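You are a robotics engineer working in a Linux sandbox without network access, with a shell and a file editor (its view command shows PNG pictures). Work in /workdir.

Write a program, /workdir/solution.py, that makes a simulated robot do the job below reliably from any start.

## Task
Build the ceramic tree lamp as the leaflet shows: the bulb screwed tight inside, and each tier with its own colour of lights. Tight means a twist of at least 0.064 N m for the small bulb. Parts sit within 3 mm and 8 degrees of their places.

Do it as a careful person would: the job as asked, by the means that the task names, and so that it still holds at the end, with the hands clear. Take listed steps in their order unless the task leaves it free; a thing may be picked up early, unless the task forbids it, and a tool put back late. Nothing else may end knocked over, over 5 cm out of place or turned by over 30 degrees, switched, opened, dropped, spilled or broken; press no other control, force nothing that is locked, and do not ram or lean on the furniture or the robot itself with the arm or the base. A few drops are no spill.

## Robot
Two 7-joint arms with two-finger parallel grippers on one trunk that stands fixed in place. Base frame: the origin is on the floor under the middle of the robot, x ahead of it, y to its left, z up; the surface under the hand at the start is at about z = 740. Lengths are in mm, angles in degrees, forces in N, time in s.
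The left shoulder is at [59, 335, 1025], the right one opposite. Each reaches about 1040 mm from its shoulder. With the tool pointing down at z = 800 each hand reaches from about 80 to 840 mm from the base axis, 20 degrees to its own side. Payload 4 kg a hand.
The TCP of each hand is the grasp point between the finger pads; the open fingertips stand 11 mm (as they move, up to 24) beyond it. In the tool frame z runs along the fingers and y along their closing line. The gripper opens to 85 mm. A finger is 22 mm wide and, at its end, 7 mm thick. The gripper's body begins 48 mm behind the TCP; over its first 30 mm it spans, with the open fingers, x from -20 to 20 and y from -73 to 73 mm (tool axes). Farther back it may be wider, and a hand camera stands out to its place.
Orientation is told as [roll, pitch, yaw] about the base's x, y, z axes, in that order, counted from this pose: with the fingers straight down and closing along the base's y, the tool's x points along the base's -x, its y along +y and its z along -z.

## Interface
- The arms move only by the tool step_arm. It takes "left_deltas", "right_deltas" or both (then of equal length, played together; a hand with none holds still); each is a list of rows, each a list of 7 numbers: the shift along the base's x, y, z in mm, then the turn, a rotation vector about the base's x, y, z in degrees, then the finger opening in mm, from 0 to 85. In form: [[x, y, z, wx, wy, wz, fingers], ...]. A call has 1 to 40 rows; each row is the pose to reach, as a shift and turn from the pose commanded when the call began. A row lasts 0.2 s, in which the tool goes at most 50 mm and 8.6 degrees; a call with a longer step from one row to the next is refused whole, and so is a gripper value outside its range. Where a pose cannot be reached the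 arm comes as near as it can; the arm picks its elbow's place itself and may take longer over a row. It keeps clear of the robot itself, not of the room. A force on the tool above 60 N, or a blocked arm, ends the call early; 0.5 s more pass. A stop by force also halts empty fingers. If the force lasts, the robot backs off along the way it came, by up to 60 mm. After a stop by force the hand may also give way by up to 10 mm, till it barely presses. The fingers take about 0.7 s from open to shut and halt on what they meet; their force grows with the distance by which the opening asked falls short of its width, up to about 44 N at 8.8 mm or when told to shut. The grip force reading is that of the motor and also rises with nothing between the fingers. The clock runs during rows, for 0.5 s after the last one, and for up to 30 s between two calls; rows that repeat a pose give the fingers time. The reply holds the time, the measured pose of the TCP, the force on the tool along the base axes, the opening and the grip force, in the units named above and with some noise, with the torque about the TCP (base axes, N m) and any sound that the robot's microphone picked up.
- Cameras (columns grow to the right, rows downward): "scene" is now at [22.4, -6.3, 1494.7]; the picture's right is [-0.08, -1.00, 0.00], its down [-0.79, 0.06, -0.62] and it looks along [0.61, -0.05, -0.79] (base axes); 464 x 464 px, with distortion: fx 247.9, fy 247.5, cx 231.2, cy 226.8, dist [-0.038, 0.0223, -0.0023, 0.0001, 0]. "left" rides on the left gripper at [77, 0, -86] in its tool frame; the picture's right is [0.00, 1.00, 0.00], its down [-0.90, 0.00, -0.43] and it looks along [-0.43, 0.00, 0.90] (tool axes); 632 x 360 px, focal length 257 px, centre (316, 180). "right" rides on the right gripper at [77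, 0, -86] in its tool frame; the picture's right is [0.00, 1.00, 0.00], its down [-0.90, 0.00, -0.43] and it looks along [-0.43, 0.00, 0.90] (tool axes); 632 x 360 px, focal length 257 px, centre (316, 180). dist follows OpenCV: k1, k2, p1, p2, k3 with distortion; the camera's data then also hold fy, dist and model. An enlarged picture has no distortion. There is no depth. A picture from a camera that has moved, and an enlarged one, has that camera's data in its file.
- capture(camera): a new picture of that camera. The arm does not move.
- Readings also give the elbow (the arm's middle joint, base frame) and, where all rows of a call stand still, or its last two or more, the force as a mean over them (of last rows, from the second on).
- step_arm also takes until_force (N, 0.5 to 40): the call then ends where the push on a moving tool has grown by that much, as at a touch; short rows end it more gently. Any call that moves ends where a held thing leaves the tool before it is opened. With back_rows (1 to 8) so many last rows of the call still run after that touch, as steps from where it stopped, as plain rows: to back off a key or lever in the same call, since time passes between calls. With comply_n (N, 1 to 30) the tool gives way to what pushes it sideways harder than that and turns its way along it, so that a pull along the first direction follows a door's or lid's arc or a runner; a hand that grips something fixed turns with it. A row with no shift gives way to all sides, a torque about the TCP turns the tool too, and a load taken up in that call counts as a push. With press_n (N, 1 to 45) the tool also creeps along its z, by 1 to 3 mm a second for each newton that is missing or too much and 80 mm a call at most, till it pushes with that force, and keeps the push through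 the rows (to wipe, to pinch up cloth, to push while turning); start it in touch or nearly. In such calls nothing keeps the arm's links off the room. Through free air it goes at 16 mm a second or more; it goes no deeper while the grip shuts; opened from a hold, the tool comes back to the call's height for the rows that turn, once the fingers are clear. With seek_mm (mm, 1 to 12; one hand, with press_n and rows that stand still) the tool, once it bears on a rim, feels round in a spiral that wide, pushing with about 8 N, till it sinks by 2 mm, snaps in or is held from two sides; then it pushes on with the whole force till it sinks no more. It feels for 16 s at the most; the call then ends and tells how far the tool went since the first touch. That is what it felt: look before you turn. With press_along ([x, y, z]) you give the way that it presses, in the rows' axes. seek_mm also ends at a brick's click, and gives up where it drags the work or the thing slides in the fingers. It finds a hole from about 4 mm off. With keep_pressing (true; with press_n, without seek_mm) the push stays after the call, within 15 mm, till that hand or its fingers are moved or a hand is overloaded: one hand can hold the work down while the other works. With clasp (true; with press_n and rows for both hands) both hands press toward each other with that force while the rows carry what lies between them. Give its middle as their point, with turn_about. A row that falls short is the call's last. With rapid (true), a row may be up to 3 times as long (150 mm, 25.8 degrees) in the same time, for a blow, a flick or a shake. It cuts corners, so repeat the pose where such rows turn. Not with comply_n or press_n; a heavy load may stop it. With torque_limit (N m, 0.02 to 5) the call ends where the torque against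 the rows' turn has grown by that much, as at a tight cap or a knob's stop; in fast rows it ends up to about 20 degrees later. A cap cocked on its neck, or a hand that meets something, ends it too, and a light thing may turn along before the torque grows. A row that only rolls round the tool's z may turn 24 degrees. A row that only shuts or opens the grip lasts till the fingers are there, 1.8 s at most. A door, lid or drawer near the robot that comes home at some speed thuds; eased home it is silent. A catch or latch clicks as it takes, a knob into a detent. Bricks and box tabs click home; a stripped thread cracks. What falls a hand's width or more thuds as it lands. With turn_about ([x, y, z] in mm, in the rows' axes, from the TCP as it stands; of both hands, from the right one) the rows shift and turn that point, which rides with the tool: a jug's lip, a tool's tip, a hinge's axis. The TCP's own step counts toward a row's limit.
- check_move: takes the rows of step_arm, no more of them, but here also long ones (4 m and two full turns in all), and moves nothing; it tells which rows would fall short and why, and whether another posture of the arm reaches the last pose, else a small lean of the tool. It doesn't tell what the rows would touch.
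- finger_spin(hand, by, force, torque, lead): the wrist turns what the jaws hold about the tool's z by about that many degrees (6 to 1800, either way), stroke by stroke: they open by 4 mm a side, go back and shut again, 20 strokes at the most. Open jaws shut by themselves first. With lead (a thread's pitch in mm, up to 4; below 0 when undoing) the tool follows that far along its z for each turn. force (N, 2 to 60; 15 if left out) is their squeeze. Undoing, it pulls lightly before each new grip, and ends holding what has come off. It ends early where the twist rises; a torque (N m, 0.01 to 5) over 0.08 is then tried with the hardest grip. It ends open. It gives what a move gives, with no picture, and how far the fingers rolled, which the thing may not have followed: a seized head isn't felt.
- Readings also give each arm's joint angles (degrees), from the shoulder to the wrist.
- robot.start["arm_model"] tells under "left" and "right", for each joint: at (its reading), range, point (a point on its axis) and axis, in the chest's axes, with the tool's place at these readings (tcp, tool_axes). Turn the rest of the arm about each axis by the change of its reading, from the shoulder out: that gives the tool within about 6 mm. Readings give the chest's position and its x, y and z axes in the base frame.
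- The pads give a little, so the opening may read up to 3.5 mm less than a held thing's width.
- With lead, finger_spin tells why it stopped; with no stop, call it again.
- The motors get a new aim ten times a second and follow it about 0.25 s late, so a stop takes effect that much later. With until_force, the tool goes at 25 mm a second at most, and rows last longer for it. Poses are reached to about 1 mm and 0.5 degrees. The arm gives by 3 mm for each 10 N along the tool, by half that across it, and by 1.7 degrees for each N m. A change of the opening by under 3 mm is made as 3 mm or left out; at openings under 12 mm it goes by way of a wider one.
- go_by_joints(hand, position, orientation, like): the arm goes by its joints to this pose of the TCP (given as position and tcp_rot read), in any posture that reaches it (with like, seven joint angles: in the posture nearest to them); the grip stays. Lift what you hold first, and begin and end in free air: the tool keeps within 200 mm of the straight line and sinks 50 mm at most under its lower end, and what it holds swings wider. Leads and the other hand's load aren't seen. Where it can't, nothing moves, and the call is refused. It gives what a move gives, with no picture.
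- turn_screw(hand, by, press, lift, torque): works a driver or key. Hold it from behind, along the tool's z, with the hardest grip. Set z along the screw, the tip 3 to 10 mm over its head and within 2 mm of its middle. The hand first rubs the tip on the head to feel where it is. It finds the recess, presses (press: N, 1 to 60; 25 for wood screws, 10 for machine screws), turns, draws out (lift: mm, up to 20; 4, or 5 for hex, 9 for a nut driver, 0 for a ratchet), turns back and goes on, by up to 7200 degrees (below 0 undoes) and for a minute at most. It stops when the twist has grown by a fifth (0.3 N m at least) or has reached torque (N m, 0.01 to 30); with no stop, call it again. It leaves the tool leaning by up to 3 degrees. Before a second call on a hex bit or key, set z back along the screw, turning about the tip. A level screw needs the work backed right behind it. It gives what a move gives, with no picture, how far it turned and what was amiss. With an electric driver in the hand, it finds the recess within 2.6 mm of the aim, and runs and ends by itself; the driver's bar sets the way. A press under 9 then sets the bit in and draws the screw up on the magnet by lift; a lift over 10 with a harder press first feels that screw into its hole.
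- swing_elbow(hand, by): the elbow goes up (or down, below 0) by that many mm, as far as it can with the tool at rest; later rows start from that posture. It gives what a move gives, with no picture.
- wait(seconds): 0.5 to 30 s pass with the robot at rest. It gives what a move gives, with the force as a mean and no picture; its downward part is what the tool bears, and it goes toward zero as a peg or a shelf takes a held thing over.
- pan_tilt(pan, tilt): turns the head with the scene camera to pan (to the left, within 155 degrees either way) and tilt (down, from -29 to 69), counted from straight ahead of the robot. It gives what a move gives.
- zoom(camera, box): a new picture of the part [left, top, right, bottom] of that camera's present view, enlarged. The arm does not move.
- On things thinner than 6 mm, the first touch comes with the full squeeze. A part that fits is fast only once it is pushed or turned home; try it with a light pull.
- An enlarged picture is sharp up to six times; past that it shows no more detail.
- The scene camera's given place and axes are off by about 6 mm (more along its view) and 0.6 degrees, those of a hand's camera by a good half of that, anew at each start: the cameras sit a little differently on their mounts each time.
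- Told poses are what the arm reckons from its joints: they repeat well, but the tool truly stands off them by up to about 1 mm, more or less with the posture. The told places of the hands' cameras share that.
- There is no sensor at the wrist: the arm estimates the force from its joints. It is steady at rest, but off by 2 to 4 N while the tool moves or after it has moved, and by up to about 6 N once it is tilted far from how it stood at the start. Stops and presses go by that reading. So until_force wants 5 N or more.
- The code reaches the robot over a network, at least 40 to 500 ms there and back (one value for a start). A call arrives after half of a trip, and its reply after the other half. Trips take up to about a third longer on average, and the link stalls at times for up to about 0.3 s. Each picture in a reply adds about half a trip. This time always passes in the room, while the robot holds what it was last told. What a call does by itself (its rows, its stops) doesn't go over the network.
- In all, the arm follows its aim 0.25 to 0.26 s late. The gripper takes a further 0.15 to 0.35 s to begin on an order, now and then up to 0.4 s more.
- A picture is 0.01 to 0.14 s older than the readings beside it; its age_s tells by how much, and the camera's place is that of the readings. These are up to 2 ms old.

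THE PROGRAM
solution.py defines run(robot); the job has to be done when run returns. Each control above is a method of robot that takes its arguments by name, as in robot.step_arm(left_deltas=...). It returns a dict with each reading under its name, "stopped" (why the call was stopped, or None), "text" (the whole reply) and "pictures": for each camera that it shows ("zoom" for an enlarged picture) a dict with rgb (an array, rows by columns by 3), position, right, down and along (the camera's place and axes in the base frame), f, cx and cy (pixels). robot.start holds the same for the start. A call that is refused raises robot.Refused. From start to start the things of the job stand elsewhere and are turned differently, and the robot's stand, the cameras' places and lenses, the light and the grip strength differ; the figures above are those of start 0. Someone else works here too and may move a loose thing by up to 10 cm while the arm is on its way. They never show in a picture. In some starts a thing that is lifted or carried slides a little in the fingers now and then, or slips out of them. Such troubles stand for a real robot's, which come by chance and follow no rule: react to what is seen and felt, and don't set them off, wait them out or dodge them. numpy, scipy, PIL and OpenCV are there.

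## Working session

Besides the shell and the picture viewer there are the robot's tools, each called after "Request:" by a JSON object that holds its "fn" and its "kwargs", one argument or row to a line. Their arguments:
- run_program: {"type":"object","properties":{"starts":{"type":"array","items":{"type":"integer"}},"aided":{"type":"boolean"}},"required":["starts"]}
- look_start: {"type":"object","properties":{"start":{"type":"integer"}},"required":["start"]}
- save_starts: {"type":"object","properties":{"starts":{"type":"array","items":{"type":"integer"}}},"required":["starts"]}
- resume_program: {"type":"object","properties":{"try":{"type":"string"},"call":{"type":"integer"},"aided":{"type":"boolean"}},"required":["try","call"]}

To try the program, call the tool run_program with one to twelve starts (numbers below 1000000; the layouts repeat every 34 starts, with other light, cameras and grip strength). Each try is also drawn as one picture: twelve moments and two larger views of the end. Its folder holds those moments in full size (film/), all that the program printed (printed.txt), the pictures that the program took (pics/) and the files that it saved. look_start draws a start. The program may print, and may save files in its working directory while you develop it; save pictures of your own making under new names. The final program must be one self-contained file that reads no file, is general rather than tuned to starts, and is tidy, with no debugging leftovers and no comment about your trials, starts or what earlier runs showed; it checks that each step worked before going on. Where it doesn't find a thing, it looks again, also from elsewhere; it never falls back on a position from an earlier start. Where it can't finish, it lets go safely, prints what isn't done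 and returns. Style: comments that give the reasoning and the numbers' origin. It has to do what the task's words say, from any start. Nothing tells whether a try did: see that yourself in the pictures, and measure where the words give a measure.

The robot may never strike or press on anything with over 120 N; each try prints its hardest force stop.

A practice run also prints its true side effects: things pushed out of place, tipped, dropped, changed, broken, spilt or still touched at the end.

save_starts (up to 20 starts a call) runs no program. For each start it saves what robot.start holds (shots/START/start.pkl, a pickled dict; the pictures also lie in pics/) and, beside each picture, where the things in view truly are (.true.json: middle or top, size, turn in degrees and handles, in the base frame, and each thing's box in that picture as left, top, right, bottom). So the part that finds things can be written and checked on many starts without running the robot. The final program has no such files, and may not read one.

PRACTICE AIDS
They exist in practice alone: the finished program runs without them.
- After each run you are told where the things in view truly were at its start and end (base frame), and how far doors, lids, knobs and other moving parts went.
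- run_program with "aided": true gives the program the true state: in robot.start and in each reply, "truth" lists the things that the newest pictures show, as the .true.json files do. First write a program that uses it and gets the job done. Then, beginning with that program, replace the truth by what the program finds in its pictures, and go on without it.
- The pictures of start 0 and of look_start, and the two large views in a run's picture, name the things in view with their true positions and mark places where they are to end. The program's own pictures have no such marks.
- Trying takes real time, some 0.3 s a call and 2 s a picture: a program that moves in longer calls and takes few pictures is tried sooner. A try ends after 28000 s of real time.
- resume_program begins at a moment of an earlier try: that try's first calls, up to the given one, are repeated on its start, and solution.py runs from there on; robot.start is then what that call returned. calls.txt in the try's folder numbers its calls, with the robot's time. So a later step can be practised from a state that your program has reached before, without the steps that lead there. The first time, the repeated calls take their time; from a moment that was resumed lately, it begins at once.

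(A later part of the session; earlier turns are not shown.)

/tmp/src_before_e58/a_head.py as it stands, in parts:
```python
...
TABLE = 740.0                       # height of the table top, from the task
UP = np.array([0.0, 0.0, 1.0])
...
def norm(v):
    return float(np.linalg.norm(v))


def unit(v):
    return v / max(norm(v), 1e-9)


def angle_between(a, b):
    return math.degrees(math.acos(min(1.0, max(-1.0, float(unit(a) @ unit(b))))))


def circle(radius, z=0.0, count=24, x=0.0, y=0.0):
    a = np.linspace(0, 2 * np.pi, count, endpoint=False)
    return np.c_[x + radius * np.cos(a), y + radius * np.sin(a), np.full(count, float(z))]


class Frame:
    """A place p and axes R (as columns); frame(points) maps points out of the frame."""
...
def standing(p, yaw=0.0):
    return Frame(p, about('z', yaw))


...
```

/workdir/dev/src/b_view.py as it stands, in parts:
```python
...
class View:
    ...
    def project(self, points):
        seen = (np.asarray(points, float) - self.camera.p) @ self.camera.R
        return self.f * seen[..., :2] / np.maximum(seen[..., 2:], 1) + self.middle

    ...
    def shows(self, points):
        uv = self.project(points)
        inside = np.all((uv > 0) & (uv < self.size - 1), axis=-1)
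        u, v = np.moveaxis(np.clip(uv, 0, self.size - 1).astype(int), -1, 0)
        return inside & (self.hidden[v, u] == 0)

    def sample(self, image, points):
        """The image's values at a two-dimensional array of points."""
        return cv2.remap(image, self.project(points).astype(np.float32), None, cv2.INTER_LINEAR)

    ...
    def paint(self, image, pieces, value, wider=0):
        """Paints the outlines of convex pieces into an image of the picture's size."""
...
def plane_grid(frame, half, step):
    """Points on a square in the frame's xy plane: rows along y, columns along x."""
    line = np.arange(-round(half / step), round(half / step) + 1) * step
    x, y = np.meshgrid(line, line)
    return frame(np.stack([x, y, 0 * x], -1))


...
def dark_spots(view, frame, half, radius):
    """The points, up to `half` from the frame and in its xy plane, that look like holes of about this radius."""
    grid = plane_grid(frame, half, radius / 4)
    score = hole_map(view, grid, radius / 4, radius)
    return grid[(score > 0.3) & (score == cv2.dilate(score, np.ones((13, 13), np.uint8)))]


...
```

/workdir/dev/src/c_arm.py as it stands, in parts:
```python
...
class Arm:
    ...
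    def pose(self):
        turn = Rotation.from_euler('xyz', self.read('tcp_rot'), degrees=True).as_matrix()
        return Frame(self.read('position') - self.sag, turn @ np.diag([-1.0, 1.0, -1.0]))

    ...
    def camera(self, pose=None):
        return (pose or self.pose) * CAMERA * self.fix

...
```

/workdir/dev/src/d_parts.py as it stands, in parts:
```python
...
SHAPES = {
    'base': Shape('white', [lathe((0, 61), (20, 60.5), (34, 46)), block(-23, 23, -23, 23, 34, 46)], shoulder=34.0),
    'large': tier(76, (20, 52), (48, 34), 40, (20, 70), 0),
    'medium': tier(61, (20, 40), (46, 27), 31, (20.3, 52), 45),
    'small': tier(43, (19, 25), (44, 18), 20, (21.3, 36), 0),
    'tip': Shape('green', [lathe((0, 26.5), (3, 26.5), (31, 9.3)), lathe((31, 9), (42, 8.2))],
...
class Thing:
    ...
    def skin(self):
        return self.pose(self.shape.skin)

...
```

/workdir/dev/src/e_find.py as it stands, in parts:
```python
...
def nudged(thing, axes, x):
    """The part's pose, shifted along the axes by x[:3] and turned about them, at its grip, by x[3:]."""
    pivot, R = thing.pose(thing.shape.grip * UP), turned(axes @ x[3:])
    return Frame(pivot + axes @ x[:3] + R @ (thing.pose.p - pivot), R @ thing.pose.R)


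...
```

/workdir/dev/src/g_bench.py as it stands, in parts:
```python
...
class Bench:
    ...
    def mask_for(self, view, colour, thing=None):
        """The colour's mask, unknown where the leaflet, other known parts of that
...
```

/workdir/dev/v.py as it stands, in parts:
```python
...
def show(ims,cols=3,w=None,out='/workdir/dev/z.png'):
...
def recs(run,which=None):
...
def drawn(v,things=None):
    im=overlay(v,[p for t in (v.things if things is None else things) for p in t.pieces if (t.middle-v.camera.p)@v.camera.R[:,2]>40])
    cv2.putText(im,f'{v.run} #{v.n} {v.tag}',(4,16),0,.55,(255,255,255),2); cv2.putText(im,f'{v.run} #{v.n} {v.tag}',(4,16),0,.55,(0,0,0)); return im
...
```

```bash
cd /workdir; for s in 374 375 376 377 378 379 380 381 382 383 384 385; do echo "=== $s"; grep -h -e DROP -e space -e "Trying" runs/030_start$s/log.txt | cut -c1-150 | head -12; done
```

```text
=== 374
   22 DROP plan {'large': 20, 'medium': 0, 'small': 0, 'red': 0}
  371 DROP large tier 20 [713.8 -110.9 854.7]
Trying again: the large tier has slipped out.
  382   #18 space [698.1 -123.6 854.5] None
  386   #19 space [698.1 -123.6 854.5] None
  391   #20 space [698.1 -123.6 854.5] ([668.3 -18.0 803.1] 71.24)
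Trying again: no hand can bring the large tier to its place.
Trying again: no hand can bring the large tier to its place.
Trying again: no hand can bring the large tier to its place.
Trying again: no hand can bring the large tier to its place.
Trying again: no hand can bring the large tier to its place.
Trying again: no hand can bring the large tier to its place.
=== 375
   23 DROP plan {'large': 12, 'medium': 0, 'small': 60, 'blue': 0}
Trying again: the large tier has slipped out.
  328   #13 space [864.1 -80.9 854.7] None
  331   #14 space [864.1 -80.9 854.7] None
  549 DROP medium tier 0 [727.7 -220.7 853.1]
Trying again: the medium tier has slipped out.
  560   #56 space [727.7 -220.8 853.5] None
  564   #57 space [727.7 -220.8 853.5] ([728.4 -219.6 822.3] 0.72)
  739 DROP small tier 60 [670.5 -233.6 891.7]
Trying again: the small tier has slipped out.
  749   #91 space [691.3 -228.2 893.1] None
  753   #92 space [691.3 -228.2 893.1] ([650.8 -193.3 982.9] 72.94)
=== 376
   22 DROP plan {'large': 12, 'medium': 45, 'small': 12, 'blue': 0}
  357 DROP large tier 12 [699.1 -182.9 853.9]
Trying again: the large tier has slipped out.
  368   #13 space [690.0 -188.0 854.5] None
  371   #14 space [690.0 -188.0 854.5] ([688.8 -187.7 774.2] 0.52)
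Trying again: something has been moved near the red light.
  596 DROP medium tier 45 [656.3 -218.2 854.0]
Trying again: the medium tier has slipped out.
  607   #55 space [687.6 -187.3 854.0] None
  610   #56 space [687.6 -187.3 854.0] ([618.5 -174.2 985.6] 72.52)
Trying again: the medium tier is not where it was.
Trying again: no hand can bring the medium tier to its place.
=== 377
   23 DROP plan {'large': 20, 'medium': 0, 'small': 30, 'blue': 150}
  368 DROP large tier 20 [729.8 -118.4 854.9]
Trying again: the large tier has slipped out.
  379   #13 space [714.3 -132.5 854.4] None
  384   #14 space [714.3 -132.5 854.4] ([713.4 -135.0 784.9] 5.43)
  591 DROP medium tier 0 [714.3 -131.8 853.8]
Trying again: the medium tier has slipped out.
  601   #52 space [714.2 -132.0 853.9] None
  604   #53 space [714.2 -132.0 853.9] ([713.6 -132.1 821.4] 0.33)
Trying again: something has been moved near the small tier.
  835 DROP small tier 30 [690.9 -146.4 893.1]
Trying again: the small tier has slipped out.
=== 378
   30 DROP plan {'large': 45, 'medium': 20, 'small': 45, 'blue': 150}
  382 DROP large tier 45 [636.6 -146.1 839.4]
Trying again: the large tier has slipped out.
  396   #13 space [606.5 -175.9 841.9] None
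  400   #14 space [606.5 -175.9 841.9] ([550.0 -119.2 856.2] 49.03)
Trying again: the large tier is not where it was.
Trying again: the base is not where it was.
Trying again: the base is not where it was.
Trying again: the base is not where it was.
Trying again: the base is not where it was.
Trying again: the base is not where it was.
Trying again: the base is not where it was.
=== 379
   27 DROP plan {'large': 12, 'medium': 80, 'small': 0, 'yellow': 60}
  373 DROP large tier 12 [627.2 -237.5 842.0]
Trying again: the large tier has slipped out.
  384   #17 space [618.5 -244.3 842.1] None
  388   #18 space [618.5 -244.3 842.1] None
  394   #19 space [618.5 -244.3 842.1] ([663.7 -402.9 805.0] 59.31)
Trying again: the right arm stopped: stopped in row 3 (right hand): the arm was blocked; the commanded pose is now the measured one.
Trying again: the right arm stopped: stopped in row 3 (right hand): the arm was blocked; the commanded pose is now the measured one.
  504 DROP medium tier 80 [690.1 -203.7 839.3]
Trying again: the medium tier has slipped out.
  514   #31 space [662.2 -220.2 840.4] None
  517   #32 space [662.2 -220.2 840.4] ([701.3 -210.4 790.1] 17.22)
=== 380
   22 DROP plan {'large': 80, 'medium': 45, 'small': 60, 'yellow': 20}
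  352 DROP large tier 80 [714.8 -30.4 854.9]
Trying again: the large tier has slipped out.
  364   #13 space [680.8 -55.9 855.3] None
  368   #14 space [680.8 -55.9 855.3] ([736.4 -33.7 761.4] 15.14)
  577 DROP medium tier 45 [631.0 -115.8 853.1]
Trying again: the medium tier has slipped out.
  588   #52 space [652.6 -79.2 854.5] None
  591   #53 space [652.6 -79.2 854.5] None
  597   #54 space [652.6 -79.2 854.5] ([600.8 -83.8 889.0] 51.73)
Trying again: the medium tier is not where it was.
Trying again: the grip on the medium tier has to be chosen anew.
=== 381
   27 DROP plan {'large': 45, 'medium': 30, 'small': 60, 'yellow': 60}
  394 DROP large tier 45 [723.1 -229.6 853.8]
Trying again: the large tier has slipped out.
  405   #18 space [689.7 -256.4 854.1] None
  408   #19 space [689.7 -256.4 854.1] None
  414   #20 space [689.7 -256.4 854.1] ([681.0 -338.8 774.5] 27.06)
Trying again: the right hand finds no place to look from.
Trying again: the right hand finds no place to look from.
Trying again: the right hand finds no place to look from.
Trying again: the right hand finds no place to look from.
Trying again: the right hand finds no place to look from.
Trying again: the right hand finds no place to look from.
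=== 382
   22 DROP plan {'large': 6, 'medium': 6, 'small': 12, 'red': 0}
  359 DROP large tier 6 [584.4 -142.4 854.3]
Trying again: the large tier has slipped out.
  369   #18 space [580.6 -146.2 853.6] None
  373   #19 space [580.6 -146.2 853.6] ([580.3 -145.5 774.2] 0.10)
  410 DROP red light 0 [629.0 -94.9 808.2]
Trying again: the red light has slipped out.
  538 DROP medium tier 6 [576.6 -149.9 853.8]
Trying again: the medium tier has slipped out.
  549   #51 space [580.4 -145.0 854.4] None
  552   #52 space [580.4 -145.0 854.4] ([574.1 -152.1 828.0] 14.51)
  829 DROP small tier 12 [569.3 -150.0 892.5]
=== 383
   23 DROP plan {'large': 80, 'medium': 0, 'small': 12, 'yellow': 20}
  381 DROP large tier 80 [670.7 -70.0 854.3]
Trying again: the large tier has slipped out.
  392   #18 space [632.2 -93.7 854.1] None
  395   #19 space [632.2 -93.7 854.1] ([588.8 -93.9 825.4] 70.83)
Trying again: the large tier is not where it was.
Trying again: the grip on the large tier has to be chosen anew.
Trying again: the right arm stopped: stopped in row 2 (right hand): the held thing left the tool; the commanded pose is now the measured one.
Trying again: the grip on the large tier has to be chosen anew.
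Trying again: the fingers met something on their way to the large tier.
Trying again: the grip on the large tier has to be chosen anew.
Trying again: the fingers met something on their way to the large tier.
=== 384
   25 DROP plan {'large': 30, 'medium': 6, 'small': 20, 'red': 0}
  348 DROP large tier 30 [599.7 -61.6 843.7]
Trying again: the large tier has slipped out.
  361   #13 space [576.2 -78.0 842.1] None
  365   #14 space [576.2 -78.0 842.1] ([433.9 -56.2 884.0] 53.29)
Trying again: the large tier is not where it was.
Trying again: the base is not where it was.
Trying again: the base is not where it was.
Trying again: the base is not where it was.
Trying again: the base is not where it was.
Trying again: the base is not where it was.
Trying again: the base is not where it was.
=== 385
   25 DROP plan {'large': 0, 'medium': 6, 'small': 12, 'yellow': 60}
  358 DROP large tier 0 [468.3 267.1 855.3]
Trying again: the large tier has slipped out.
  370   #17 space [468.4 266.1 854.9] None
  374   #18 space [468.4 266.1 854.9] ([469.8 267.1 773.9] 0.16)
  529 DROP medium tier 6 [470.0 261.7 855.2]
Trying again: the medium tier has slipped out.
  540   #52 space [469.2 267.3 854.9] None
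  543   #53 space [469.2 267.3 854.9] ([466.8 256.8 827.4] 14.48)
  607 DROP yellow light 60 [410.1 302.0 869.8]
Trying again: the yellow light has slipped out.
Trying again: no hand can bring the yellow light to its place.
```

```bash
cd /workdir/dev; cat > t66.py <<'EOF'
from v import *
import time
def spots_of(view, near):
    r,g,b=view.channels
    white=(b>0.75*r)&(b>0.72*g)&(g>0.9*r)&(g>0.42*np.percentile(r[::4,::4],85))
    pale=view.pale; view.__dict__['pale']=np.float32(255*~white)
    sp=dark_spots(view,standing(near),200,7.5)
    view.__dict__['pale']=pale
    return sp
CASES=[(374,'large',(18,19,20)),(375,'large',(13,14)),(375,'medium',(56,57)),(375,'small',(91,92)),(376,'large',(13,14)),(376,'medium',(55,56)),(377,'large',(13,14)),(377,'small',(94,95)),(378,'large',(13,14)),(379,'large',(17,18,19)),(379,'medium',(31,32)),(380,'large',(13,14)),(380,'medium',(52,53,54)),(381,'large',(18,19,20)),(382,'medium',(51,52)),(383,'large',(18,19)),(384,'large',(13,14)),(385,'medium',(52,53))]
def near_of(v): return np.array([float(x) for x in v.info.split('[')[1].split(']')[0].split()])
if __name__=='__main__':
  ims=[]
  for run,k,ns in CASES:
    if (run,k) not in [(374,'large'),(375,'small'),(376,'medium'),(377,'small'),(378,'large'),(379,'large'),(381,'large'),(383,'large'),(384,'large'),(380,'medium')]: continue
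    for v in list(recs(f'030_start{run}',ns))[-2:]:
        im=drawn(v,[])
        for s in v.project(spots_of(v,near_of(v))): cv2.circle(im,tuple(int(x) for x in s),5,(255,0,255),-1)
        ims.append(im)
  show(ims,4,500)
EOF
python3 t66.py
```

```text
(no output)
```

View /workdir/dev/z.png

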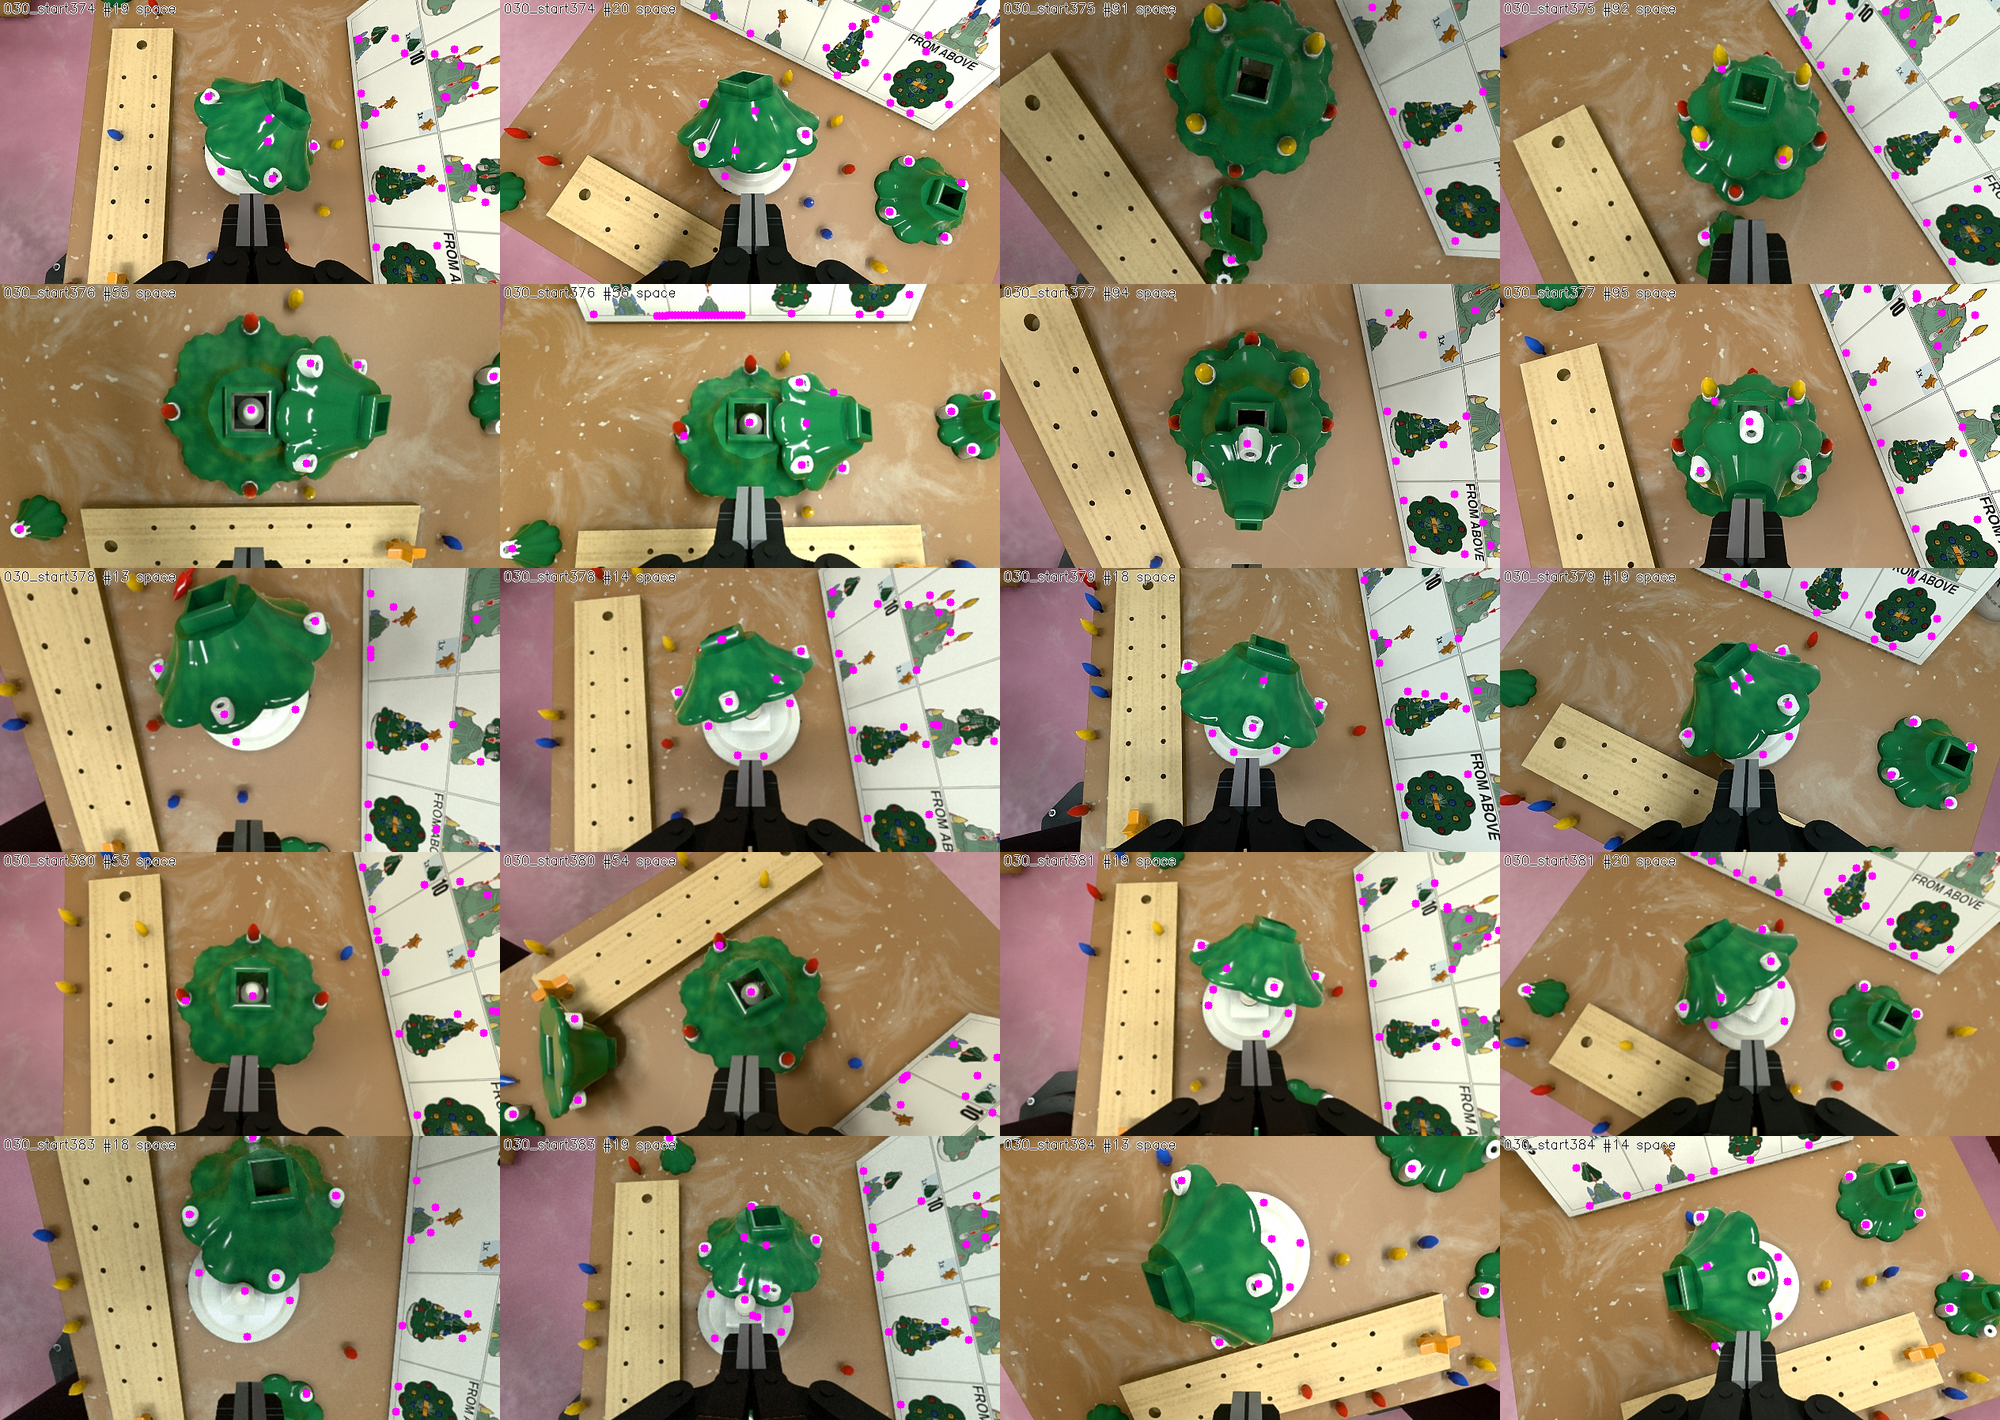

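```bash
cd /workdir/dev; cat > t67.py <<'EOF'
from t66 import *
def spot_map(view, image, grid, step, radius):
    flat = view.sample(image, grid)
    reach = math.ceil(1.9 * radius / step)
    y, x = np.mgrid[-reach:reach + 1, -reach:reach + 1] * step
    rim = (np.hypot(x, y) > 1.3 * radius) & (np.hypot(x, y) < 1.9 * radius)
    def mean(region): return cv2.filter2D(flat, -1, region.astype(np.float32) / region.sum())
    rims = np.min([mean(rim & (side >= 0)) for side in (x, -x, y, -y)], axis=0)
    return np.maximum(rims - mean(np.hypot(x, y) < 0.85 * radius), 0) / (rims + 25) * view.shows(grid)
def spots(view,image,frame,half,radius):
    grid = plane_grid(frame, half, radius / 4)
    score = spot_map(view, image, grid, radius / 4, radius)
    return grid[(score > 0.3) & (score == cv2.dilate(score, np.ones((13, 13), np.uint8)))]
def fit(views, masks, kind, near, B):
    rays=[]
    for view,mask in zip(views,masks):
        r,g,b=view.channels
        white=np.uint8((b>0.75*r)&(b>0.72*g)&(g>0.9*r)&(g>0.42*np.percentile(r[::4,::4],85)))
        view.paint(white,[B.leaflet],0,wider=0.02*view.f)
        rays+=[(view.camera.p, unit(s-view.camera.p)) for s in spots(view,np.float32(255-255*white),standing(near),200,7.5)]
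    points = []
    for (eye, way), (other_eye, other_way) in itertools.combinations(rays, 2):
        if angle_between(way, other_way) > 8:
            far, other_far = np.linalg.lstsq(np.c_[way, -other_way], other_eye - eye, rcond=None)[0]
            point = eye + far * way
            if norm(other_eye + other_far * other_way - point) < 5 and far > 80 and point[2] > TABLE + 8:
                points.append(point)
    marks, poses = SHAPES[kind].sockets-4*UP, []
    middle, side = marks.mean(0), norm(marks[0] - marks[1])
    eyes,ways=np.array(rays).transpose(1,0,2)
    def misses(pose): return np.linalg.norm(np.cross(pose(marks)[:,None]-eyes,ways),axis=2).min(0)
    for corner in points:
        for a, b in itertools.permutations([point for point in points if abs(norm(point - corner) - side) < 9], 2):
            if abs(norm(a - b) - side * math.sqrt(2)) < 11:
                R = Rotation.align_vectors([a - corner, b - corner], marks[[0, 2]] - marks[1])[0].as_matrix()
                poses.append(Frame((a + b) / 2 - R @ middle, R))
    def bare(pose):
        out=[]
        for view,mask in zip(views,masks):
            uv=view.project(pose(SHAPES[kind].skin[::5])); ok=view.shows(pose(SHAPES[kind].skin[::5])); u,v=uv[ok].astype(int).T
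            out.append(np.mean(mask[v,u]==0) if ok.any() else 1)
        return max(out)
    res=[]
    for p in poses:
        if p.tilt<80:
            t=Thing(kind,p)
            x=least_squares(lambda x:np.r_[misses(nudged(t,np.eye(3),x))/2,x/10],np.zeros(6),loss='cauchy').x
            p=nudged(t,np.eye(3),x)
            res.append((np.exp(-(misses(p)/4)**2).sum(),bare(p),p))
    res.sort(key=lambda r:-(r[0]-15*r[1]))
    return res,len(rays),len(points)
if __name__=='__main__':
  ims=[]
  for run,k,ns in CASES:
    V=list(recs(f'030_start{run}',ns)); t0=time.time()
    M=[v.B.mask_for(v,'green') for v in V]
    res,nr,npt=fit(V,M,k,near_of(V[0]),V[0].B)
    print(run,k,len(V),nr,npt,len(res),[(round(s,1),round(b,2),p(30*UP).round(),round(p.tilt)) for s,b,p in res[:1]],[(round(s,1),round(b,2)) for s,b,p in res if norm(p.p-res[0][2].p)>10][:2],round(time.time()-t0,1))
    ims.append(drawn(V[-1],[Thing(k,r[2]) for r in res[:1]]))
  show(ims,4,500)
EOF
python3 t67.py
```

```text
374 large 3 24 17 24 [(np.float64(9.6), np.float64(0.09), array([ 730., -129.,  827.]), 41)] [] 0.7
375 large 2 16 2 0 [] [] 0.1
375 medium 2 11 10 7 [(np.float64(8.3), np.float64(0.05), array([ 728., -219.,  854.]), 2)] [] 0.7
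375 small 2 6 3 0 [] [] 0.0
376 large 2 11 7 1 [(np.float64(6.5), np.float64(0.09), array([ 689., -188.,  805.]), 2)] [] 0.2
376 medium 2 17 8 0 [] [] 0.1
377 large 2 16 8 4 [(np.float64(7.6), np.float64(0.09), array([ 714., -137.,  817.]), 4)] [] 0.3
377 small 2 8 3 1 [(np.float64(5.8), np.float64(0.02), array([ 673., -152.,  891.]), 44)] [] 0.1
378 large 2 15 7 2 [(np.float64(5.7), np.float64(0.54), array([ 584., -153.,  829.]), 52)] [(np.float64(5.2), np.float64(0.62))] 0.2
379 large 3 25 20 9 [(np.float64(7.7), np.float64(0.09), array([ 644., -235.,  831.]), 42)] [] 0.3
379 medium 2 24 10 2 [(np.float64(5.6), np.float64(0.22), array([ 692., -212.,  825.]), 11)] [(np.float64(3.9), np.float64(0.36))] 0.1
380 large 2 26 14 5 [(np.float64(7.1), np.float64(0.06), array([744., -29., 791.]), 19)] [(np.float64(3.1), np.float64(0.44))] 0.5
380 medium 3 8 4 0 [] [] 0.1
381 large 3 27 22 32 [(np.float64(7.9), np.float64(0.16), array([ 737., -238.,  818.]), 50)] [(np.float64(5.0), np.float64(0.34)), (np.float64(5.2), np.float64(0.36))] 1.6
382 medium 2 29 11 4 [(np.float64(7.2), np.float64(0.12), array([ 569., -158.,  862.]), 11)] [] 0.3
383 large 2 24 17 1 [(np.float64(6.6), np.float64(0.12), array([681., -69., 797.]), 21)] [] 0.1
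384 large 2 21 6 0 [] [] 0.1
385 medium 2 11 4 4 [(np.float64(7.2), np.float64(0.11), array([464., 251., 859.]), 12)] [] 0.3
```

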